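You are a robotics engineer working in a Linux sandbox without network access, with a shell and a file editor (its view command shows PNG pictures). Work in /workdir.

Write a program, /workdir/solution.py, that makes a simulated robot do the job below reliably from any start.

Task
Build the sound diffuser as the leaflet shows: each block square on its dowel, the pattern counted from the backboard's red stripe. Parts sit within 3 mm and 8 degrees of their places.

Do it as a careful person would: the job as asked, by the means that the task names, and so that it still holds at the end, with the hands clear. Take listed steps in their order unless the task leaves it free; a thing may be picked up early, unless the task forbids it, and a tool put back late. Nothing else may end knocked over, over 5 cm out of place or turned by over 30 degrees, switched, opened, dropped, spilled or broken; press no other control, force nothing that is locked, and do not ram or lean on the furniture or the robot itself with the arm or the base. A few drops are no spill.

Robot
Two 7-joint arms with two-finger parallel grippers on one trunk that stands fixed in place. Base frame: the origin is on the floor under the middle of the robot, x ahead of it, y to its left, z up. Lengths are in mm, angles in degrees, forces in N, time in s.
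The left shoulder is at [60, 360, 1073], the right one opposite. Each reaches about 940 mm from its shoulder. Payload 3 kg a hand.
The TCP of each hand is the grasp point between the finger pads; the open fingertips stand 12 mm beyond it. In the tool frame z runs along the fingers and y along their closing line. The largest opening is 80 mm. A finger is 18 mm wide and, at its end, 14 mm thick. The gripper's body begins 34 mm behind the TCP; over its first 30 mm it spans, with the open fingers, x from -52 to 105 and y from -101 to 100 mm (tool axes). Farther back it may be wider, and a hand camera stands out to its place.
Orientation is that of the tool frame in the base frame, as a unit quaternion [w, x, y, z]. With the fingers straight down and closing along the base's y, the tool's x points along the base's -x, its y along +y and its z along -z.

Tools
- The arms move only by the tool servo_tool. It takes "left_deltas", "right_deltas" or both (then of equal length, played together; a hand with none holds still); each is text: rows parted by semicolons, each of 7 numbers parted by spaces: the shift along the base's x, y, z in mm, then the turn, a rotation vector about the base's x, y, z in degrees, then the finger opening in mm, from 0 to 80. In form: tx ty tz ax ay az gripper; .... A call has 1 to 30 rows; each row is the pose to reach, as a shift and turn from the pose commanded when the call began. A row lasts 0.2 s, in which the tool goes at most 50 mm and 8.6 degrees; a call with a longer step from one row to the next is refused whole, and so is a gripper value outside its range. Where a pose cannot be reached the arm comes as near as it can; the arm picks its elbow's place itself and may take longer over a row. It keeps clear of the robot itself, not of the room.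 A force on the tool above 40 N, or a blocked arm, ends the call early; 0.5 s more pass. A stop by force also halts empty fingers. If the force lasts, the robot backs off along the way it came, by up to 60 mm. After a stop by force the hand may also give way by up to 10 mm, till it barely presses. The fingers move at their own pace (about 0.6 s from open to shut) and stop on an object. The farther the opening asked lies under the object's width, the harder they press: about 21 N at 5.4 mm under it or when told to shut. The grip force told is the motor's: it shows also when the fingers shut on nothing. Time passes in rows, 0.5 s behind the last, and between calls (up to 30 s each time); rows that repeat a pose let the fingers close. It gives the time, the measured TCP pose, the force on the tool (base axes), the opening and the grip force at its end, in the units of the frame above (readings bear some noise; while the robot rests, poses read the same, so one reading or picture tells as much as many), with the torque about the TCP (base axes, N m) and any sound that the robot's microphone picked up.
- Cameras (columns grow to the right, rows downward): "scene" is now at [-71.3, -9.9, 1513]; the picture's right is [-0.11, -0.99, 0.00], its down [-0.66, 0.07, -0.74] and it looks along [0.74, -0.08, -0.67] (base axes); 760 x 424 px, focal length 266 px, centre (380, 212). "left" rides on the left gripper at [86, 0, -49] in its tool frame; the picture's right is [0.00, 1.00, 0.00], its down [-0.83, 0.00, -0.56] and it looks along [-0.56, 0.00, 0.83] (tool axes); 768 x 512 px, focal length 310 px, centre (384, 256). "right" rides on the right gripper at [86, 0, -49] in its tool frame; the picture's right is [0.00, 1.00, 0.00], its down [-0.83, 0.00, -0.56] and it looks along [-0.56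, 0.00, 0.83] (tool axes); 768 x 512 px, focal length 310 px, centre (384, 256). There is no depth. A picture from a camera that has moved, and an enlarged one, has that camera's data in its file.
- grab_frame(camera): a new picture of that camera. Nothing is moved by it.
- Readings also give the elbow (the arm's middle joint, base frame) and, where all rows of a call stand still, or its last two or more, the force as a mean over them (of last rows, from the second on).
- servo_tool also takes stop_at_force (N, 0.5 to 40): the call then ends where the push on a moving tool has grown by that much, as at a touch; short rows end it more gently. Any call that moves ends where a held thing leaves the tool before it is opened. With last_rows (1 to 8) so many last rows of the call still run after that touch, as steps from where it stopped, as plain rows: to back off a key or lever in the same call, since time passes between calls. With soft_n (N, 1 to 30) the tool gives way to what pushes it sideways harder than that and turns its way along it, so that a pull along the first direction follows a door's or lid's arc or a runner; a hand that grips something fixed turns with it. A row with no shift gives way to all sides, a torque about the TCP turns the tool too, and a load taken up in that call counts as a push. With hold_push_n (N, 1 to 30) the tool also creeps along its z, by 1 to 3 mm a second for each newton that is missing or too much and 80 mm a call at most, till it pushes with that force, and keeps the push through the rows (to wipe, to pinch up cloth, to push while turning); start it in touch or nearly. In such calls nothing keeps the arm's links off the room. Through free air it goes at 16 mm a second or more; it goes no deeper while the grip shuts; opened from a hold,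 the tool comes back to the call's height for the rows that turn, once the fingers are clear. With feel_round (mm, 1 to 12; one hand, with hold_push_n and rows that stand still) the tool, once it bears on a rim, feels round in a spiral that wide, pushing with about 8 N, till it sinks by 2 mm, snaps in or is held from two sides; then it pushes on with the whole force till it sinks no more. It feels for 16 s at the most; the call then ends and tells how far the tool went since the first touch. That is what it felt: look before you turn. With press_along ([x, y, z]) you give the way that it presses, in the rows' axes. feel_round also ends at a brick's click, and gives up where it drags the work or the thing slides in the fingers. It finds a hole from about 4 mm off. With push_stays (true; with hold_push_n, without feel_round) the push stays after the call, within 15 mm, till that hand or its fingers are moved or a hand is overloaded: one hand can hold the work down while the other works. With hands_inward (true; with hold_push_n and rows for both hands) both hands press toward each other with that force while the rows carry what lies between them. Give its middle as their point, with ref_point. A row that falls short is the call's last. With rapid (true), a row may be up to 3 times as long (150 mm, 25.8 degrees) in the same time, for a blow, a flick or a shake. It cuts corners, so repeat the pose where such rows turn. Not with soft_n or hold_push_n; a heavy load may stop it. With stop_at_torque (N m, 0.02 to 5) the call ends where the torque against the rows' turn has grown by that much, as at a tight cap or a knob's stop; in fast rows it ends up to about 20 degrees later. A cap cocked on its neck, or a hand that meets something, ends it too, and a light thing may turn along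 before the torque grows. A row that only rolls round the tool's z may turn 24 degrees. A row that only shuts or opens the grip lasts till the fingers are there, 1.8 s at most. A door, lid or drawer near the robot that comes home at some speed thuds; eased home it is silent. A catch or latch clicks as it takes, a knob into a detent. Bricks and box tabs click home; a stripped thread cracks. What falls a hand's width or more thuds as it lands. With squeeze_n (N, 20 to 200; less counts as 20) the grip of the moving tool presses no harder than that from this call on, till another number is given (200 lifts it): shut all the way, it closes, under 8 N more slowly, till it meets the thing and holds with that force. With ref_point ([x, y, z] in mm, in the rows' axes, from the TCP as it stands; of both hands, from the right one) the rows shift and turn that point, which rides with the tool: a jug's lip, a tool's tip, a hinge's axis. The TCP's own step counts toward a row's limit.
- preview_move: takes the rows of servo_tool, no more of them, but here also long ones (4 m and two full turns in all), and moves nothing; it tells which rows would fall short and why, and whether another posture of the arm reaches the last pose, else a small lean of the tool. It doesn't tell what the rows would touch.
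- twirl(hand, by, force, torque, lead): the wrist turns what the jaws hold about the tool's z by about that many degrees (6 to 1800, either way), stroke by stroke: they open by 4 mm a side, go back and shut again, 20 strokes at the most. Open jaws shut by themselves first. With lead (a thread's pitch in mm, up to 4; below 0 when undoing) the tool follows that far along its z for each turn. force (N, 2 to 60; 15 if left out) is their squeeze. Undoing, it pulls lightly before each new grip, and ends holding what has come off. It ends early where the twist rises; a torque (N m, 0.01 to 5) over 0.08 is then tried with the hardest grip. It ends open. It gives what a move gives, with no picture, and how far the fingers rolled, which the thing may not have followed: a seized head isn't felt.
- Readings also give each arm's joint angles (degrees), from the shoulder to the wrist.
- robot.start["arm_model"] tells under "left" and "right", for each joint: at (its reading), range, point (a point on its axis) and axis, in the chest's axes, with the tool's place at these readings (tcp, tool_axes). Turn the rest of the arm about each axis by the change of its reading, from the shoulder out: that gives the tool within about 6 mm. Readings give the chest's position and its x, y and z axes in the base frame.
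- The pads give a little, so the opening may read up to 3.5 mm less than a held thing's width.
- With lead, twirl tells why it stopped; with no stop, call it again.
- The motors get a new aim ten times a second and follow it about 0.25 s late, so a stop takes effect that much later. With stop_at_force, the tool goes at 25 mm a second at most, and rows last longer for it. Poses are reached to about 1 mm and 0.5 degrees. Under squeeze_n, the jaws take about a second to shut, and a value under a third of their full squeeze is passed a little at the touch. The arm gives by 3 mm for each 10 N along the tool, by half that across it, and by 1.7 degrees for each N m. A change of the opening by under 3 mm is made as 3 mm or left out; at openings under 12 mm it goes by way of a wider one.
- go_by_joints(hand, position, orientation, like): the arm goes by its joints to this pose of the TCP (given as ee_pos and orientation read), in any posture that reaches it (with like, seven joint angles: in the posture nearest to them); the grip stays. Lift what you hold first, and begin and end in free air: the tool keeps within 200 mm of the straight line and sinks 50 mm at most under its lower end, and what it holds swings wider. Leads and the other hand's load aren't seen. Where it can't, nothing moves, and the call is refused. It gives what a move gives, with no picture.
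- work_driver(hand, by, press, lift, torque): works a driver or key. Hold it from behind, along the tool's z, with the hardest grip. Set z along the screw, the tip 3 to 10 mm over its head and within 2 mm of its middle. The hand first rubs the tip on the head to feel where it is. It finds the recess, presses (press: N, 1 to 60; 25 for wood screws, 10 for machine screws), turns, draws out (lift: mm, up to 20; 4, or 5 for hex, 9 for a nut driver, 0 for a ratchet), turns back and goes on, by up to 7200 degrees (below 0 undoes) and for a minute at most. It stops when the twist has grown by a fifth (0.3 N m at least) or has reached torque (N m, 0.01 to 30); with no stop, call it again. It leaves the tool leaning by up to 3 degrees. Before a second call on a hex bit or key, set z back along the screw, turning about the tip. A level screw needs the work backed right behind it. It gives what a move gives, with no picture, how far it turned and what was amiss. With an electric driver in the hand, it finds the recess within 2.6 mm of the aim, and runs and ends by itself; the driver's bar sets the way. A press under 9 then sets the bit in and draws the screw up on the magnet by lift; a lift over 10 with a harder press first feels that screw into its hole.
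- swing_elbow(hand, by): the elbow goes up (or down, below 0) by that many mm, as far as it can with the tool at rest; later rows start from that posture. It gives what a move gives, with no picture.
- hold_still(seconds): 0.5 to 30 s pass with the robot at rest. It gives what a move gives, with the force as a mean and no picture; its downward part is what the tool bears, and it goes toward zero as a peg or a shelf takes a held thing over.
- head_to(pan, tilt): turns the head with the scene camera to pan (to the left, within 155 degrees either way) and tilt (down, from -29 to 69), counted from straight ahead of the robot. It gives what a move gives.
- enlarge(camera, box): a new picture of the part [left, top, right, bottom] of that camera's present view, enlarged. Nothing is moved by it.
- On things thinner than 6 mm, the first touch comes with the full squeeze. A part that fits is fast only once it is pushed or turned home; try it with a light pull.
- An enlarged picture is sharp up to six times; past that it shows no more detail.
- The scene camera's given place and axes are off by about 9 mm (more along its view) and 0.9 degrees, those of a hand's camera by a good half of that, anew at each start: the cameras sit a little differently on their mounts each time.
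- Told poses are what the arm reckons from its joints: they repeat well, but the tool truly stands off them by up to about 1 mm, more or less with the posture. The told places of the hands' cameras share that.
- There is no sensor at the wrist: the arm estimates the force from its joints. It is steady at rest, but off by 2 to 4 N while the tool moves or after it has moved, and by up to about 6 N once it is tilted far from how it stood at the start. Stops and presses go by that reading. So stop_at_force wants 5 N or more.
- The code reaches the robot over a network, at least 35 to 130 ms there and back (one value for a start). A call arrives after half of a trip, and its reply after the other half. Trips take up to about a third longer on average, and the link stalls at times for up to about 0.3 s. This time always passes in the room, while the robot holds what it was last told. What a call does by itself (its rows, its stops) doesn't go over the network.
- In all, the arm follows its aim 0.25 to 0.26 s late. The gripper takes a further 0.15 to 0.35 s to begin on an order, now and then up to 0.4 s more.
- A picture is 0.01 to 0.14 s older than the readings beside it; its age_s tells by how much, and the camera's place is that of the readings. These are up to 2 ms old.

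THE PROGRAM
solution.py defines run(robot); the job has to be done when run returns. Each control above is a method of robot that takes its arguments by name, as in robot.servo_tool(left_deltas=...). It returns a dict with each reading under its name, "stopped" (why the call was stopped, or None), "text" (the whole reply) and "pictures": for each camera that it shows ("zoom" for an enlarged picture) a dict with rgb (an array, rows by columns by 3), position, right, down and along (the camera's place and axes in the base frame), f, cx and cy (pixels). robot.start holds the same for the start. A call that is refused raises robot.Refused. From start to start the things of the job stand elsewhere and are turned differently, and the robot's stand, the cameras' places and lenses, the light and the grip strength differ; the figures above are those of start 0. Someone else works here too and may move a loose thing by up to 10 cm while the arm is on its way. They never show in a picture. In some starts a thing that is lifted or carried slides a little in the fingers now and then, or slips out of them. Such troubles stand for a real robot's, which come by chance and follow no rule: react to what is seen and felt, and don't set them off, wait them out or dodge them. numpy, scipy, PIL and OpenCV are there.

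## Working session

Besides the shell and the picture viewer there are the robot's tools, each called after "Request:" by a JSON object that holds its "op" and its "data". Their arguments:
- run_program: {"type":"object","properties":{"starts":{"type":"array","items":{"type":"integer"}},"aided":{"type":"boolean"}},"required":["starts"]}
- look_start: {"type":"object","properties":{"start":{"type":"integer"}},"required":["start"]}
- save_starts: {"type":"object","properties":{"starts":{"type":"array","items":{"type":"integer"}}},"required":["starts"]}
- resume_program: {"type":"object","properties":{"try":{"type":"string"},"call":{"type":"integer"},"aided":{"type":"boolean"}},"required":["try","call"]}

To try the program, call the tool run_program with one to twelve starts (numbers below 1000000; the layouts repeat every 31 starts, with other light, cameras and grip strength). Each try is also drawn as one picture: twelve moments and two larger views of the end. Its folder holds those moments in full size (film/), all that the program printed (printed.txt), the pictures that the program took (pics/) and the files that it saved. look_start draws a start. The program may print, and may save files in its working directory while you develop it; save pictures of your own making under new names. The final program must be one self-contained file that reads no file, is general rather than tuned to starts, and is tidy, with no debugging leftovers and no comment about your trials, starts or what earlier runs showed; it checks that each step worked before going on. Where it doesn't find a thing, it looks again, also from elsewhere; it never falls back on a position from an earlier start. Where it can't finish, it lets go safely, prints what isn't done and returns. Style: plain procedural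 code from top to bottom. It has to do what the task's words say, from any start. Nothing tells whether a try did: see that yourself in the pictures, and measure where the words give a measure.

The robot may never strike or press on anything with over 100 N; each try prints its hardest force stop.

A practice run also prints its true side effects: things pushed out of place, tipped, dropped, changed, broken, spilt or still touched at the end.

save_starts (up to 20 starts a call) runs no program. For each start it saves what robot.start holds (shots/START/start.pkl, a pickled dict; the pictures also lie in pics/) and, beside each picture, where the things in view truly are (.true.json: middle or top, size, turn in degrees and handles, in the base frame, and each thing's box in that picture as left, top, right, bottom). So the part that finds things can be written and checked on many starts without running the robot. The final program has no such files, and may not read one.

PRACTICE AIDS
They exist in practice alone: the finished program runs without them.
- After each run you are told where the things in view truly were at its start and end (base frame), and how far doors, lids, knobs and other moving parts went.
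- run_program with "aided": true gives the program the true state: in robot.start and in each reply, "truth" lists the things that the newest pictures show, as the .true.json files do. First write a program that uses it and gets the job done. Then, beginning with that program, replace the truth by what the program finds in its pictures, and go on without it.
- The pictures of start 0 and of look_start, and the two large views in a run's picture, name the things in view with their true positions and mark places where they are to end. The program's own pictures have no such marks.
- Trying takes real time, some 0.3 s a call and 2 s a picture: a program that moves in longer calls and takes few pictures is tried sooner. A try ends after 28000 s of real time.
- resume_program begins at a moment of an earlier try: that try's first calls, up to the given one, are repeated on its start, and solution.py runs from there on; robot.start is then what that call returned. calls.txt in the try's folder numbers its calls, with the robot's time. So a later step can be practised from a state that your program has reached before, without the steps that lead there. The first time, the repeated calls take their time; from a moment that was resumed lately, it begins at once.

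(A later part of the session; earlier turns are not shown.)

```bash
cd /workdir; cat src/p8*.py src/p9*.py
```

```text
# ---------------------------------------------------------------- taking and placing

TOUCH = 9.0
GRIP_OPENING = WIDTH - 3
SEATED = 7.0


def move_or_fail(robot, hand, waypoints, **options):
    stopped = glide(robot, hand, waypoints, **options)
    if stopped:
        raise Trouble("the %s arm was stopped: %s" % (hand, stopped))


def has_arrived(hand, goal):
    tool = state["tool"][hand]
    return np.linalg.norm(tool[:3, 3] - goal[:3, 3]) < 3.5 and np.linalg.norm(turn_between(tool, goal)) < 2


def travel(robot, hand, goal, floor=0.0):
    """Rise as far as needed to pass over everything and above floor, and go to the goal or to a place straight above it."""
    joints, reached = solve_arm(hand, goal[None])
    if not reached[0]:
        raise Trouble("the %s arm cannot reach %s" % (hand, goal[:3, 3].round()))
    path = np.linspace(state["joints"][hand], joints[0], 160)
    tools, load = arm_frames(hand, path)[0], state["load"]
    carried = finger_boxes(80) + ([(inverse(load["grip"]), half_size(load["block"]["colour"]))] if load else [])
    points = np.hstack([apply(tools, np.vstack([HAND, skin(carried, 15)])), forearm(hand, path)])
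    boxes = fixed_boxes() + [block_box(block) for block in loose_blocks(load and load["block"])]
    lacking = 16 - headroom(height_map(boxes, 25, max(floor, state["table"] + 20)), points)
    cruise = np.where(lacking > 0, tools[:, 2, 3] + lacking, 0).max()
    tools[0], tools[-1] = state["aim"][hand], goal
    tools[:, 2, 3] = np.maximum(tools[:, 2, 3], cruise)
    steps = np.maximum(np.linalg.norm(np.diff(tools[:, :3, 3], axis=0), axis=1) / 32,
                       np.linalg.norm(turn_between(tools[:-1], tools[1:]), axis=1) / 6.8)
    rows = np.flatnonzero(np.diff(np.cumsum(steps).astype(int)))
    move_or_fail(robot, hand, [tools[0], tools[0], *tools[rows + 1], tools[-1]])


def lower(robot, hand, waypoints, step=5.0):
    """Feel the way down through the waypoints, stopping at a touch. Gives whether the tool got to the last one."""
    glide(robot, hand, waypoints, step=step, stop_at_force=TOUCH)
    return has_arrived(hand, waypoints[-1])


def backed_off(tool, by):
    """The tool drawn back upward without shifting along its closing line."""
    way = UP - tool[2, 1] * tool[:3, 1]
    return nudged(tool, (*(by * way / np.linalg.norm(way)), 0, 0, 0))


def is_holding(hand):
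    return GRIP_OPENING + 0.5 < state["gap"][hand] < WIDTH + 18 and state["squeeze"][hand] > 5


def check_block(robot, hand, block, enough):
    """Look at a loose block from close by, where shade and gloss mix up the warm colours, and correct its frame."""
    views, others = [grab(robot, hand)], other_blocks(block)
    if block["colour"] in WARM:
        views[0]["label"][np.isin(views[0]["label"], WARM)] = block["colour"]
    f = refined(views, block["frame"], block["colour"], others)
    if evidence(views, f, block["colour"], others) < enough or np.linalg.norm(f[:3, 3] - block["frame"][:3, 3]) > 10:
        raise Trouble("the %s block is not where it was" % NAME[block["colour"]])
    block["frame"] = f
    find_hole(views, block)
    if block["frame"] is not f:
        raise Trouble("the %s block has its hole at the other end" % NAME[block["colour"]])


def take(robot, move):
    """Go down to the block, looking at it twice on the way, grip it and lift it off."""
    hand, block = move["hand"], move["block"]

    def grasp(above):
        return backed_off(turned(block["frame"] @ move["grip"], move["skew"]), above)

    state["opening"][hand] = pick_opening(move["skew"])
    travel(robot, hand, grasp(70))
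    for high, low, enough in ((65, 36, 0.15), (34, 0, 0.3)):
        check_block(robot, hand, block, enough)
        if not lower(robot, hand, [grasp(high), grasp(low)]):
            raise Trouble("the hand did not get down to the %s block" % NAME[block["colour"]])
    set_opening(robot, hand, GRIP_OPENING)
    if not is_holding(hand):
        raise Trouble("the fingers missed the %s block" % NAME[block["colour"]])
    is_askew = state["gap"][hand] > WIDTH + 2
    state["load"] = {"hand": hand, "block": block,
                     "grip": inverse(block["frame"]) @ state["tool"][hand] if is_askew else move["grip"]}
    move_or_fail(robot, hand, [backed_off(state["aim"][hand], 30)], step=10.0)


def check_load(robot):
    """Look how the block sits in the fingers and correct the grip. Gives the view, or None if it leaves that unclear."""
    load = state["load"]
    hand, colour = load["hand"], load["block"]["colour"]
    view = grab(robot, hand)
    if not is_holding(hand):
        raise Trouble("the %s block slipped out of the fingers" % NAME[colour])
    f, share = fit_held(view, colour, view["tool"] @ inverse(load["grip"]))
    if share < 0.45:
        return None
    load["grip"] = inverse(f) @ view["tool"]
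    return view


def let_go(robot, opening):
    """Stop pressing, open the fingers and draw the hand up."""
    load = state["load"]
    hand = load["hand"]
    load["block"]["frame"] = levelled(state["tool"][hand] @ inverse(load["grip"]))[0]
    load["block"]["judged"] = state["load"] = None
    glide(robot, hand, [state["tool"][hand]])
    set_opening(robot, hand, opening)
    move_or_fail(robot, hand, [backed_off(state["aim"][hand], 25)], step=8.0)
    move_or_fail(robot, hand, [raised(state["aim"][hand], 30)], step=15.0)


def set_down(robot, goal):
    """Set the held block down at a free spot. Gives whether it came to rest at the table's height."""
    load = state["load"]
    hand = load["hand"]
    travel(robot, hand, raised(goal @ load["grip"], 30))
    check_load(robot)
    tool = goal @ load["grip"]
    if not lower(robot, hand, [raised(tool, 26), raised(tool, 14)]) or lower(robot, hand, [raised(tool, -14)], step=3.0):
        return False
    let_go(robot, max(state["gap"][hand] + 10, 56.0))
    return True


def set_aside(robot):
    """Set the held block down wherever its present grip allows."""
    load = state["load"]
    block, around, options = load["block"], everything(load["block"]), []
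    for lying in (False, True):
        for spot in free_spots(block, max(HEIGHT[block["colour"]] / 2, 31) if lying else 31)[:10]:
            poses = (resting_poses(spot, block["colour"], lying)[:, None] @ SIDES).reshape(-1, 4, 4)
            costs = tool_costs(load["hand"], poses @ load["grip"], 58.0, *around) + 20 * (poses[:, 2, 2] < 0.5)
            options.append((costs.min() + len(options), poses[costs.argmin()]))
    for cost, pose in sorted(options, key=lambda option: option[0])[:4]:
        if np.isfinite(cost) and set_down(robot, pose):
            return
    raise Trouble("there is no free spot for the %s block" % NAME[block["colour"]])


def check_board(view):
    """Correct the board's frame by a view from the hand that holds a block over it."""
    load = state["load"]
    held = view["tool"] @ inverse(load["grip"]), half_size(load["block"]["colour"])
    screens = [held] + [block_box(block) for block in loose_blocks(load["block"])]
    board, share = fit_board([view], state["board"], (2, 2, 1, 0.1, 0.1, 0.7), screens)
    if share < 0.35:
        raise Trouble("the board is not where it was")
    set_board(frame(board[:3, 3], UP * heading_of(board[:3, 0])))


def way_in(tool, dowel):
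    """Waypoints from above the neighbouring blocks to just over the dowel, for a tool frame that seats the block.
    Each neighbour's top edge is passed with a little extra room."""
    offsets = []
    for colour in STEPS[::-1]:
        steps = [np.subtract(dowel, block["dowel"]) for block in placed_blocks() if block["colour"] == colour]
        steps = [step if 0 in step else 0.4 * step for step in steps if np.abs(step).max() == 1]
        if steps:
            across, along = 1.5 * np.clip(np.sum(steps, 0), -1, 1)
            offsets += [(along, across, HEIGHT[colour] + above) for above in (9, -5)]
    offsets += [(0, 0, DOWEL_HEIGHT + 9), (0, 0, DOWEL_HEIGHT + 5)]
    return [nudged(tool, (*state["board"][:3, :3] @ offset, 0, 0, 0)) for offset in offsets]


def slide_home(robot, hand, tool, waypoints):
    """Lower the held block onto its dowel; where it stays on the tip, press a little, then feel round for the hole.
    Gives whether it is seated."""
    def height():
        return state["tool"][hand][2, 3] - tool[2, 3]

    if lower(robot, hand, waypoints):
        lower(robot, hand, [raised(tool, -4)], step=3.0)
    for options in ({}, {"feel_round": 3.5}):
        if SEATED < height() < DOWEL_HEIGHT + 6 and is_holding(hand):
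            send_rows(robot, hand, [state["aim"][hand]] * 8, hold_push_n=8, press_along=[0, 0, -1], **options)
    return is_holding(hand) and height() < SEATED and np.linalg.norm(state["tool"][hand][:2, 3] - tool[:2, 3]) < 5


def set_on_dowel(robot, move):
    hand, block, dowel, load = move["hand"], move["block"], move["dowel"], state["load"]
    within = inverse(state["board"]) @ move["goal"]

    def aim():
        view = check_load(robot)
        if view is None:
            raise Trouble("it is unclear how the %s block sits in the fingers" % NAME[block["colour"]])
        check_board(view)
        tool = state["board"] @ within @ load["grip"]
        if hand_room(hand_maps(fixed_boxes(), 0.0), tool[None], WIDTH)[0] < -2 or not solve_arm(hand, tool[None])[1][0]:
            raise Trouble("the %s block has slid too far in the fingers" % NAME[block["colour"]])
        waypoints = way_in(tool, dowel)
        if not lower(robot, hand, [raised(waypoints[0], 1), waypoints[0]]):
            raise Trouble("the hand did not get over the dowel")
        return tool, waypoints

    travel(robot, hand, raised(way_in(move["put"], dowel)[0], 12))
    aim()
    for _ in range(4):
        tool, waypoints = aim()
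        if slide_home(robot, hand, tool, waypoints[1:]):
            break
        move_or_fail(robot, hand, [raised(state["tool"][hand], waypoints[0][2, 3] - state["tool"][hand][2, 3])], step=8.0)
    else:
        raise Trouble("the %s block does not go onto its dowel" % NAME[block["colour"]])
    let_go(robot, RELEASE_OPENING)
    count_as_placed(block, dowel)
    check_seat([grab(robot, hand)], block)
    if not block["dowel"]:
        raise Trouble("the %s block does not sit squarely" % NAME[block["colour"]])


def make_way_for(robot, hand):
    for other in SIDE:
        if other != hand:
            park(robot, other)


def drag(robot, move):
    """Press the shut fingers lightly on a lying block and draw it round."""
    hand = move["hand"]
    make_way_for(robot, hand)
    state["opening"][hand] = 2.0
    travel(robot, hand, raised(move["start"], 40))
    check_block(robot, hand, move["block"], 0.15)
    if lower(robot, hand, [raised(move["start"], 30), move["start"]]):
        glide(robot, hand, [raised(move["start"], -7)] * 5 + [raised(move["end"], -7)], step=3.0, hold_push_n=9, press_along=[0, 0, -1])
    move_or_fail(robot, hand, [raised(state["tool"][hand], 50)], step=10.0)


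def carry_out(robot, move):
    make_way_for(robot, move["hand"])
    take(robot, move)
    if move["dowel"]:
        set_on_dowel(robot, move)
    elif not set_down(robot, move["goal"]):
        raise Trouble("the spot for the %s block was not free" % NAME[move["block"]["colour"]])

# ---------------------------------------------------------------- looking the table over

def park(robot, hand):
    """Take an empty hand to the side, out of the other arm's way and out of the scene camera's sight."""
    goal = tool_frame((450, SIDE[hand] * 520, 1150), SIDE[hand] * 120, 0)
    if np.linalg.norm(state["tool"][hand][:3, 3] - goal[:3, 3]) > 20:
        travel(robot, hand, goal, state["table"] + 135)
        state["opening"][hand] = 80.0


def park_both(robot):
    for hand in sorted(SIDE, key=lambda hand: state["tool"][hand][2, 3]):
        park(robot, hand)


def scene_views(robot, middle):
    """Enlarged views of the table's three thirds and of the leaflet."""
    whole = grab(robot, "scene")
    parts = [((520, 1000), band, (0, 120)) for band in ((-640, -150), (-250, 250), (150, 640))] + [((940, 1170), (-380, 380), (0, 290))]
    return [enlarged(robot, whole, np.array(list(itertools.product(*part))) + (0, middle, state["table"])) for part in parts]


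def hand_views(robot, hand, shift):
    """Views from the hand's side of the table and of the board, all shifted by so much."""
    side, (x, y), views = SIDE[hand], state["board"][:2, 3], []
    state["opening"][hand] = 80.0
    for place, heading, lean in (((640, y + side * 430, 330), 180, 0), ((640, y + side * 110, 300), 180, 0),
                                 ((x - 30, y + side * 50, 190), side * 90, 0), ((x - 10, y, 175), -side * 10, 34),
                                 ((820, y + side * 330, 280), 0, 34)):
        goals = np.array([tool_frame(np.add(place, (shift[0] - back, side * shift[1], state["table"])), heading, lean)
                          for back in range(0, 200, 20)])
        travel(robot, hand, goals[np.isfinite(reach_costs(hand, goals)[0]).argmax()], state["table"] + 135)
        views.append(grab(robot, hand))
    park(robot, hand)
    return views


def locate_board(views):
    """Follow the board from where it was, or look for it anew."""
    board, share = fit_board(views, state["board"], (3, 3, 0.5, 0.01, 0.01, 1), [])
    if share < 0.5:
        rough = spot_board(views)
        if rough is not None:
            board, share = max((board, share), fit_board(views, rough, (5, 5, 3, 0.01, 0.01, 2), []), key=lambda pair: pair[1])
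    if share < 0.3:
        raise Trouble("the board is not in sight")
    set_board(board)


def locate_blocks(views):
    """Keep the blocks that are still where they were, and look for the others."""
    for block in placed_blocks():
        check_seat(views, block)
    for block in loose_blocks():
        block["frame"] = refined(views, block["frame"], block["colour"], other_blocks(block))
    known = [block for block in loose_blocks() if evidence(views, block["frame"], block["colour"], other_blocks(block)) > 0.6]
    state["blocks"] = find_blocks(views, placed_blocks() + known)
    for block in loose_blocks():
        find_hole(views, block)
        for dowel in free_dowels():
            if state["pattern"] and state["pattern"][dowel] == block["colour"] and is_square_on(block["frame"], dowel, block["colour"]):
                count_as_placed(block, dowel)


def survey(robot, shift):
    """Find the board, the leaflet, the blocks and the free spots anew."""
    park_both(robot)
    note(robot.head_to(pan=shift[1] / 8, tilt=42))
    views = scene_views(robot, 0.0 if state["board"] is None else state["board"][1, 3])
    if not state["calibrated"]:
        state["board"] = spot_board(views[:3])
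        if state["board"] is None:
            raise Trouble("the board is not in sight")
        state["leaflet"] = spot_leaflet(views[3:])[0]
    for hand in SIDE:
        views += hand_views(robot, hand, shift)
    if not state["calibrated"]:
        board = calibrate([views[1]] + views[4:], state["board"])
        if board is None:
            raise Trouble("the views of the board do not agree")
        state.update(calibrated=True, board=board, table=board[2, 3] - BOARD_THICK)
    table_views, leaflet_views = views[:3] + views[4:], views[3:]
    locate_board(table_views)
    locate_blocks(table_views)
    state["spots"] = flat_spots(table_views)
    leaflet_views = uncovered(leaflet_views, state["blocks"])
    leaflet, agreement = spot_leaflet(leaflet_views)
    if agreement > 0.5:
        state["leaflet"] = leaflet
        state["pattern"] = state["pattern"] or read_pattern(leaflet_views, leaflet)
    if not state["pattern"]:
        raise Trouble("the leaflet cannot be read")


# ---------------------------------------------------------------- the job

def begin(start):
    state.clear()
    state.update(tool={}, joints={}, gap={}, squeeze={}, opening=dict.fromkeys(SIDE, 80.0),
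                 arms={hand: {key: np.array(value, float) for key, value in start["arm_model"][hand].items()} for hand in SIDE},
                 chest=np.array(start["chest position"], float), grips={colour: make_grips(colour) for colour in STEPS},
                 cast={}, mount={camera: np.eye(4) for camera in ("scene", *SIDE)}, calibrated=False,
                 table=740.0, board=None, leaflet=None, pattern=None, blocks=[], load=None)
    note(start)
    state["aim"] = dict(state["tool"])
    state["tool_from_camera"] = {hand: inverse(told_frame(start["pictures"][hand])) @ state["tool"][hand] for hand in SIDE}


def build(robot):
    """Work through the leaflet's steps in their order, till all is done or a block had to be dragged nearer."""
    for colour in STEPS:
        for _ in range(24):
            if all(state["pattern"][dowel] != colour for dowel in free_dowels()):
                break
            move = early_move() or next_move(colour)
            if move is None:
                move = dragging_move(colour)
                if move is None:
                    raise Trouble("no %s block can be brought to its dowel" % NAME[colour])
                return drag(robot, move)
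            carry_out(robot, move)
        else:
            raise Trouble("the %s blocks take too many moves" % NAME[colour])


def free_hands(robot):
    """After trouble: set down what is still held, and lift the hands clear."""
    load = state["load"]
    if load and is_holding(load["hand"]):
        hand = load["hand"]
        try:
            glide(robot, hand, [raised(state["aim"][hand], 20)], step=10.0)
            set_aside(robot)
        except Trouble as trouble:
            print("Trouble:", trouble)
            if is_holding(hand):
                lower(robot, hand, [raised(state["aim"][hand], state["table"] - state["aim"][hand][2, 3])])
    state["load"] = None
    for hand in SIDE:
        if state["squeeze"][hand] > 5:
            set_opening(robot, hand, min(state["gap"][hand] + 7, 80))
        if state["aim"][hand][2, 3] < state["table"] + 160:
            glide(robot, hand, [backed_off(state["aim"][hand], 30)], step=10.0)


def run(robot):
    begin(robot.start)
    shifts = itertools.cycle(((0, 0), (-50, 60), (30, -50), (-90, 130)))
    fruitless = most = 0
    while fruitless < 7:
        try:
            survey(robot, next(shifts))
            if not free_dowels():
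                print("The diffuser is built.")
                return
            if len(state["blocks"]) < len(DOWELS) and fruitless < 2:
                raise Trouble("only %d blocks are in sight" % len(state["blocks"]))
            build(robot)
        except (Trouble, robot.Refused, ValueError, cv2.error) as trouble:
            print("Trouble:", trouble)
            free_hands(robot)
        fruitless = 0 if len(placed_blocks()) > most else fruitless + 1
        most = max(most, len(placed_blocks()))
    print("Not done: these dowels (row from the stripe, column) have no block:", free_dowels())
```

```bash
cd /workdir; cat src/p4*.py src/p6*.py
```

```text
# ---------------------------------------------------------------- pictures

# Each label's typical log(red / green), log(green / blue) and brightness, with the table taken as grey.
SWATCHES = ((PLAIN, 0.0, 0.0, 4.3), (BLUE, -0.30, -0.24, 4.0), (BLUE, -0.18, -0.19, 4.8), (GREEN, -0.25, 0.22, 4.2),
            (TAN, 0.17, 0.38, 4.3), (TAN, 0.06, 0.26, 5.4), (BROWN, 0.29, 0.16, 4.2), (BROWN, 0.45, 0.40, 3.4),
            (BROWN, 0.26, 0.20, 2.4), (ORANGE, 0.55, 0.58, 5.0), (ORANGE, 0.68, 0.95, 3.6), (ORANGE, 0.30, 0.85, 5.2),
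            (RED, 0.92, 0.14, 4.3))
OPPONENT = np.array([[1, -1, 0], [0, 1, -1], [1 / 3, 1 / 3, 1 / 3]], np.float32)
CORNERS = np.array(list(itertools.product((-1.0, 1.0), repeat=3)))
LATTICE = np.array(list(itertools.product((-1.0, 0.0, 1.0), repeat=3)))


def box(low, high):
    """A box along the axes, as its frame and its half sizes."""
    return frame(np.add(low, high) / 2), np.abs(np.subtract(high, low)) / 2


def finger_boxes(gap):
    """The fingers in the tool's frame."""
    inner = gap / 2
    return [box((-wide, side * (inner + near), low), (wide, side * (inner + far), high)) for side in (-1, 1)
            for wide, near, far, low, high in ((9, 0, 14, -12, 12), (10.5, 6, 26, -34, -10))]


def camera_frame(view):
    return view["told"] @ state["mount"][view["camera"]]


def pixels(view, points):
    """Where points of the base frame lie in the picture, and their depth."""
    camera = camera_frame(view)
    local = (points - camera[:3, 3]) @ camera[:3, :3]
    depth = np.maximum(local[..., 2], 1.0)
    return view["f"] * local[..., :2] / depth[..., None] + view["centre"], depth


def onto_level(view, spots, level):
    """Where the rays through these pixels meet a level plane."""
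    camera = camera_frame(view)
    rays = np.column_stack([(spots - view["centre"]) / view["f"], np.ones(len(spots))]) @ camera[:3, :3].T
    return camera[:3, 3] + rays * ((level - camera[2, 3]) / np.minimum(rays[:, 2:], -1e-3))


def look_up(image, spots):
    """The image's values at the nearest pixels; spots outside it get the rim's."""
    high, wide = image.shape[:2]
    index = np.clip(spots[..., 1] + 0.5, 0, high - 1).astype(int) * wide + np.clip(spots[..., 0] + 0.5, 0, wide - 1).astype(int)
    return image.reshape(high * wide, *image.shape[2:]).take(index, axis=0)


def paint_box(image, view, f, half, value):
    spots, depth = pixels(view, apply(f, CORNERS * half))
    if depth.min() > 5:
        cv2.fillConvexPoly(image, cv2.convexHull(spots.round().astype(np.int32)), value)


def told_frame(picture):
    axes = np.column_stack([picture["right"], picture["down"], picture["along"]])
    return frame(picture["position"], Rotation.from_matrix(axes).as_rotvec(degrees=True))


def make_view(camera, picture):
    """A picture with its camera's data and a colour label for each pixel."""
    told = told_frame(picture)
    rgb = np.asarray(picture["rgb"], np.float32)
    tone = np.log(cv2.GaussianBlur(rgb, (0, 0), 1.0) + 4) @ OPPONENT.T
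    view = {"camera": camera, "told": told, "f": picture["f"], "centre": np.array([picture["cx"], picture["cy"]]) - 0.5,
            "sharp": cv2.GaussianBlur(rgb, (0, 0), 0.7), "tone": tone, "own": []}
    if camera not in state["cast"]:
        greys = tone[(np.abs(tone[..., :2]).max(2) < 0.2) & (tone[..., 2] > 4.1) & (tone[..., 2] < 5.3)]
        state["cast"][camera] = np.median(greys[:, :2], 0) if len(greys) else np.zeros(2)
    tone[..., :2] -= state["cast"][camera]
    swatches = np.array(SWATCHES, np.float32)
    distances = [((tone - s[1:]) ** 2) @ np.float32([1, 1, 0.008]) for s in swatches]
    label = swatches[np.argmin(distances, 0), 0].astype(np.uint8)
    label[(label == PLAIN) & (view["sharp"][..., :2].min(2) > 247)] = TAN
    label[[0, -1]] = label[:, [0, -1]] = HIDDEN
    view["label"], view["plain_label"] = label, label.copy()
    if camera in SIDE:
        view["tool"] = told @ state["tool_from_camera"][camera]
        view["own"] = [(view["tool"] @ f, half) for f, half in finger_boxes(state["gap"][camera])]
        for f, half in view["own"]:
            paint_box(label, view, f, half + 1, HIDDEN)
    return view


def grab(robot, camera):
    return make_view(camera, note(robot.grab_frame(camera=camera))["pictures"][camera])


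def enlarged(robot, view, points):
    """A new picture of the part of the present view in which the points lie."""
    high, wide = view["label"].shape
    spots = pixels(view, np.asarray(points, float))[0]
    low = np.clip(spots.min(0), 0, (wide - 40, high - 40))
    part = [int(v) for v in (*low, *np.clip(spots.max(0), low + 40, (wide, high)))]
    return make_view(view["camera"], robot.enlarge(camera=view["camera"], box=part)["pictures"]["zoom"])


# ---------------------------------------------------------------- fitting boxes to pictures
# A shape is a list of pieces (frame within the shape, half sizes, colour).

EDGES = np.array([(a, b) for a, b in itertools.combinations(range(8), 2) if np.abs(CORNERS[a] - CORNERS[b]).sum() == 2])
EDGE_FACES = np.array([[axis + 3 * (CORNERS[a, axis] > 0) for axis in range(3) if CORNERS[a, axis] == CORNERS[b, axis]]
                       for a, b in EDGES])
BEVEL = 0.25  # wooden edges show this much inside the sharp box
BOARD_SHAPE = [(*box((-100, -110, -BOARD_THICK), (100, 110, 0)), TAN), (*box((-96, -106, 0), (96, -90, 0.1)), RED)]


def half_size(colour):
    return np.array([WIDTH, WIDTH, HEIGHT[colour]]) / 2


def block_shape(colour):
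    return [(np.eye(4), half_size(colour), colour)]


def outline(view, frames, half, count):
    """Points along the edges of boxes as the view shows them. For each edge in sight: its box, its number, whether
    it bounds the silhouette, its outward normal in the picture, and its points' pixels and depths."""
    local = (inverse(camera_frame(view)) @ frames).astype(np.float32)
    eye = -np.einsum("nij,ni->nj", local[:, :3, :3], local[:, :3, 3])
    facing = np.hstack([eye < -half, eye > half])[:, EDGE_FACES].sum(2)
    which, edge = np.nonzero(facing)
    corners = np.float32(CORNERS * half) @ np.swapaxes(local[:, :3, :3], 1, 2) + local[:, None, :3, 3]
    start, end = corners[which, EDGES[edge, 0]], corners[which, EDGES[edge, 1]]
    line = np.cross(start, end)
    outward = np.where((line * local[which, :3, 3]).sum(1) > 0, -1, 1) / (np.hypot(line[:, 0], line[:, 1]) + 1e-9)
    points = start[:, None] + (end - start)[:, None] * np.float32((np.arange(count) + 0.5) / count)[:, None]
    depth = np.maximum(points[..., 2], 1)
    spots = points[..., :2] * (view["f"] / depth)[..., None] + np.float32(view["centre"])
    return which, edge, facing[which, edge] == 1, np.float32(line[:, :2] * outward[:, None]), spots, depth


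def match(views, shape, frames, reach, count=3):
    """How well the shape at each of the frames explains the pictures, from below 0 to about 1: its colour should lie
    just inside each edge, and something else at most reach away on the other side."""
    gain, weight = np.zeros((2, len(frames)))
    for view, (place, half, colour) in itertools.product(views, shape):
        which, _, bounds, normal, spots, depth = outline(view, frames @ place, half, count)
        across = normal[:, None] * np.maximum(reach * view["f"] / depth, 1.6)[..., None]
        inner = look_up(view["label"], spots - across)
        step = look_up(view["tone"], spots - across) - look_up(view["tone"], spots + across)
        contrast = np.minimum(np.sqrt(step ** 2 @ np.float32([36, 36, 12])), 1)
        own, bare, shown = inner == colour, (inner == PLAIN) | (inner == GREEN), inner != HIDDEN
        worth = np.where(bounds, 1.0, 0.5)
        gain += np.bincount(which, (own * (0.3 + 0.7 * contrast) - 0.5 * bare).sum(1) * worth, len(frames))
        weight += np.bincount(which, (0.5 * shown + 0.5 * (own | bare)).sum(1) * worth, len(frames))
    return gain / (weight + 0.5 * count)


def search(score, start, spread, reaches, axes=None, tries=120):
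    """Improve a frame by rounds of random trials that score(frames, reach) judges.
    The spread (three shifts, three turns) is along the given axes."""
    axes = np.eye(3) if axes is None else axes[:3, :3]
    random, spread, best = np.random.default_rng(0), np.array(spread, float), start
    for reach in reaches:
        changes = random.normal(size=(tries, 6)) * spread
        changes[0] = 0
        in_base = (changes.reshape(-1, 3) @ axes.T).reshape(-1, 6)
        top = np.argsort(-score(nudged(best, in_base), reach))[:max(tries // 20, 4)]
        best = nudged(best, in_base[top].mean(0))
        spread = 0.45 * spread + 0.45 * changes[top].std(0)
    return best


def screened(eye, points, boxes, margin):
    """Which points the boxes hide from the eye."""
    hidden = np.zeros(len(points), bool)
    for f, half in boxes:
        origin = (eye - f[:3, 3]) @ f[:3, :3]
        rays = (points - eye) @ f[:3, :3] + 1e-9
        a, b = (-half - margin - origin) / rays, (half + margin - origin) / rays
        enter, leave = np.minimum(a, b).max(1), np.maximum(a, b).min(1)
        hidden |= (enter < leave) & (enter < 1) & (leave > 0)
    return hidden


def edge_samples(view, f, shape, screens, dowels):
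    """The points on the shape's edges that the view can see: their places within the shape, normals and colours."""
    eye = camera_frame(view)[:3, 3]
    solid = [(f @ place, half) for place, half, _ in shape if half[2] > 10]
    samples = []
    for place, half, colour in shape:
        count = 24 if half[0] > WIDTH else 9
        _, edge, _, normal, _, _ = outline(view, (f @ place)[None], half, count)
        start, end = CORNERS[EDGES[edge, 0]], CORNERS[EDGES[edge, 1]]
        upper = (start[:, 2] > 0) | (len(shape) == 1)
        points = (start[:, None] + (end - start)[:, None] * np.linspace(0.08, 0.92, count)[:, None])[upper]
        points *= half - BEVEL * (half[2] > 1)
        points = apply(place, points.reshape(-1, 3))
        others = [(g, h) for g, h in solid if not np.allclose(g, f @ place)]
        keep = ~screened(eye, apply(f, points), others + screens + view["own"], 1.0)
        samples.append((points[keep], np.repeat(normal[upper], count, 0)[keep], np.full(keep.sum(), colour)))
    for foot in dowels:
        sight = apply(inverse(f), [eye])[0] - foot
        if np.hypot(*sight[:2]) > 0.35 * sight[2]:
            aside = DOWEL_RADIUS * np.cross(UP, sight) / np.hypot(*sight[:2])
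            points = np.array([foot + side * aside + UP * z for side in (1, -1) for z in (4, 7, 10)])
            spots = pixels(view, apply(f, points))[0]
            along = np.repeat(spots[[2, 5]] - spots[[0, 3]], 3, 0)
            keep = ~screened(eye, apply(f, points), solid + screens + view["own"], 2.0)
            normal = along[:, ::-1] * (1, -1) / np.linalg.norm(along, axis=1, keepdims=True).clip(1e-6)
            samples.append((points[keep], normal[keep], np.full(keep.sum(), TAN)))
    points, normals, colours = (np.concatenate(part) for part in zip(*samples))
    spots, depth = pixels(view, apply(f, points))
    inside = (depth > 20) & (spots > 6).all(1) & (spots < np.array(view["label"].shape[::-1]) - 7).all(1)
    return points[inside], normals[inside], colours[inside]


def find_edges(view, f, shape, window, screens, dowels=()):
    """The picture's edges within window of the shape's: (view, points, normals, pixels), and how many were sought."""
    points, normals, colours = edge_samples(view, f, shape, screens, dowels)
    if not len(points):
        return (view, points, normals, np.zeros((0, 2))), 0
    spots, depth = pixels(view, apply(f, points))
    span = np.maximum(window * view["f"] / depth, 2.5)
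    steps = np.linspace(-1, 1, 21)
    lines = spots[:, None] + normals[:, None] * (span[:, None] * steps)[..., None]
    along = (normals[:, ::-1] * (1, -1))[:, None]
    profile = sum(cv2.remap(view["sharp"], np.float32(lines + k * along), None, cv2.INTER_CUBIC) for k in (-1.5, 0, 1.5)) / 3
    slope = np.linalg.norm(np.gradient(profile, axis=1) @ OPPONENT.T * (1.5, 1.5, 1), axis=2)
    slope /= (span * (steps[1] - steps[0]) * (profile.mean((1, 2)) + 15))[:, None]
    peaks = (slope[:, 1:-1] >= slope[:, :-2]) & (slope[:, 1:-1] > slope[:, 2:])
    at = (peaks * slope[:, 1:-1] * np.exp(-steps[1:-1] ** 2)).argmax(1) + 1
    rows = np.arange(len(points))
    before, peak, after = slope[rows, at - 1], slope[rows, at], slope[rows, at + 1]
    offset = steps[at] + (steps[1] - steps[0]) * (before - after) / (2 * (before - 2 * peak + after) - 1e-9)
    found = spots + normals * (offset * span)[:, None]
    beside = [(look_up(view["label"], found + k * normals) == colours) | (colours == ANY) for k in (-5, -3, 3)]
    good = peaks[rows, at - 1] & (peak > 0.022) & np.any(beside, 0)
    return (view, points[good], normals[good], found[good]), len(points)


def edge_errors(f, found):
    """How far the shape's edges lie from those found, in pixels."""
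    return np.concatenate([((pixels(view, apply(f, points))[0] - spots) * normals).sum(1)
                           for view, points, normals, spots in found])


def fit(views, start, shape, spread, windows, screens=(), dowels=(), axes=None):
    """Lay the shape's edges onto the pictures' edges, staying near the start by the spread along the given axes.
    Gives the frame and the share of the edge points in sight that agree with it."""
    axes = np.eye(3) if axes is None else axes[:3, :3]
    basis = np.kron(np.eye(2), axes) * np.array(spread, float)
    change, sought = np.zeros(6), 0
    for window in windows:
        found, counts = zip(*[find_edges(view, nudged(start, basis @ change), shape, window, list(screens), dowels)
                              for view in views])
        sought = sum(counts)
        for _ in range(4):
            errors = edge_errors(nudged(start, basis @ change), found)
            slopes = np.column_stack([edge_errors(nudged(start, basis @ (change + 0.01 * e)), found) - errors
                                      for e in np.eye(6)]) / 0.01
            weighted = slopes.T / (1 + (errors / max(0.5 * window, 0.7)) ** 2)
            change -= np.linalg.solve(weighted @ slopes + np.eye(6), weighted @ errors + change)
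    best = nudged(start, basis @ change)
    return best, (np.abs(edge_errors(best, found)) < 1.5).sum() / (sought + 5)


# ---------------------------------------------------------------- reading the leaflet
# The leaflet's frame lies in the middle of its lower edge, with x to the reader's right and y up the sheet.
# The panel "from above" shows the board at a smaller scale.

SHEET = box((-211, 0, -3), (211, 302, 0))
PANEL = frame((127, 63.5, 0)) @ np.diag([0.47, 0.47, 1, 1])
# The printed colours as the logarithm of their share of the paper's red, green and blue.
INKS = {BROWN: (-1.13, -1.36, -1.44), TAN: (-0.29, -0.45, -0.78), BLUE: (-1.33, -1.07, -0.8), ORANGE: (-0.3, -0.93, -1.46)}


def rectangle(half_x, half_y, count):
    """Points round a rectangle, and the outward direction at each."""
    outward = np.repeat([[1.0, 0, 0], [0, 1, 0], [-1, 0, 0], [0, -1, 0]], count, 0)
    along = np.cross(UP, outward) * np.tile(np.linspace(-0.9, 0.9, count), 4)[:, None]
    return (outward + along) * (half_x, half_y, 0), outward


def leaflet_match(views, frames, reach):
    """How well the leaflet at each of the frames explains the pictures, up to about 1: the paper is paler than
    what lies round it and than the panel, whose stripe is red."""
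    sheet, outward = rectangle(*SHEET[1][:2], 6)
    rim = apply(SHEET[0], sheet)
    panel, away = rectangle(100, 110, 4)
    rims, to_paper = np.vstack([rim, apply(PANEL, panel)]), reach * np.vstack([-outward, away])
    stripe = apply(PANEL, [(x, -98, 0) for x in range(-75, 76, 30)])
    gain, weight = np.zeros((2, len(frames)))
    for view in views:
        paper, other, red = (pixels(view, apply(frames, points))[0] for points in (rims + to_paper, rims - to_paper, stripe))
        shown = (look_up(view["label"], paper) != HIDDEN) & (look_up(view["label"], other) != HIDDEN)
        step = np.log((look_up(view["sharp"], paper)[..., 2] + 4) / (look_up(view["sharp"], other)[..., 2] + 4))
        gain += (shown * np.clip(step / 0.4, -1, 1)).sum(1) + (look_up(view["label"], red) == RED).sum(1)
        weight += shown.sum(1) + (look_up(view["label"], red) != HIDDEN).sum(1)
    return gain / (weight + 10)


def spot_leaflet(views):
    """The frame of the leaflet that leans back on the table, and how well it matches."""
    middle = state["board"][:3, 3]
    places = [(x, middle[1] + y, state["table"] + 2) for x in range(850, 1200, 10) for y in range(-400, 400, 10)]
    frames = (frame(np.array(places)[:, None], UP * np.arange(-120, -59, 4)[:, None]) @ frame(turn=(60, 0, 0))).reshape(-1, 4, 4)
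    rough = frames[leaflet_match(views[:1], frames, 9).argmax()]
    best = search(partial(leaflet_match, views), rough, (8, 8, 4, 0.5, 2, 2), (9, 8, 7, 6, 5, 4, 3, 2.5, 2), tries=400)
    return best, leaflet_match(views, best[None], 4)[0]


def read_pattern(views, leaflet):
    """The colour that the leaflet shows on each dowel, or None if the views leave any doubt."""
    cells = apply(leaflet @ PANEL, np.array(list(DOWELS.values()))[:, None] + 9 * LATTICE[1::3])
    margin = apply(leaflet @ PANEL, rectangle(114, 122, 6)[0])
    votes = np.zeros((len(DOWELS), len(STEPS)))
    for view in views:
        spots, around = pixels(view, cells)[0], pixels(view, margin)[0]
        around = around[look_up(view["label"], around) != HIDDEN]
        if len(around) >= 6:
            paper = np.percentile(look_up(view["sharp"], around), 70, axis=0)
            ink = np.log((np.median(look_up(view["sharp"], spots), 1) + 4) / (paper + 4))
            unlike = ((ink[:, None] - np.array([INKS[colour] for colour in STEPS])) @ OPPONENT.T) ** 2 @ (1, 1, 0.3)
            votes[np.arange(len(DOWELS)), unlike.argmin(1)] += (look_up(view["label"], spots) != HIDDEN).all(1)
    colours = np.array(STEPS)[votes.argmax(1)]
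    if (votes.max(1) > 0.6 * votes.sum(1)).all() and all((colours == colour).sum() == 4 for colour in STEPS):
        return dict(zip(DOWELS, colours.tolist()))
    return None
```

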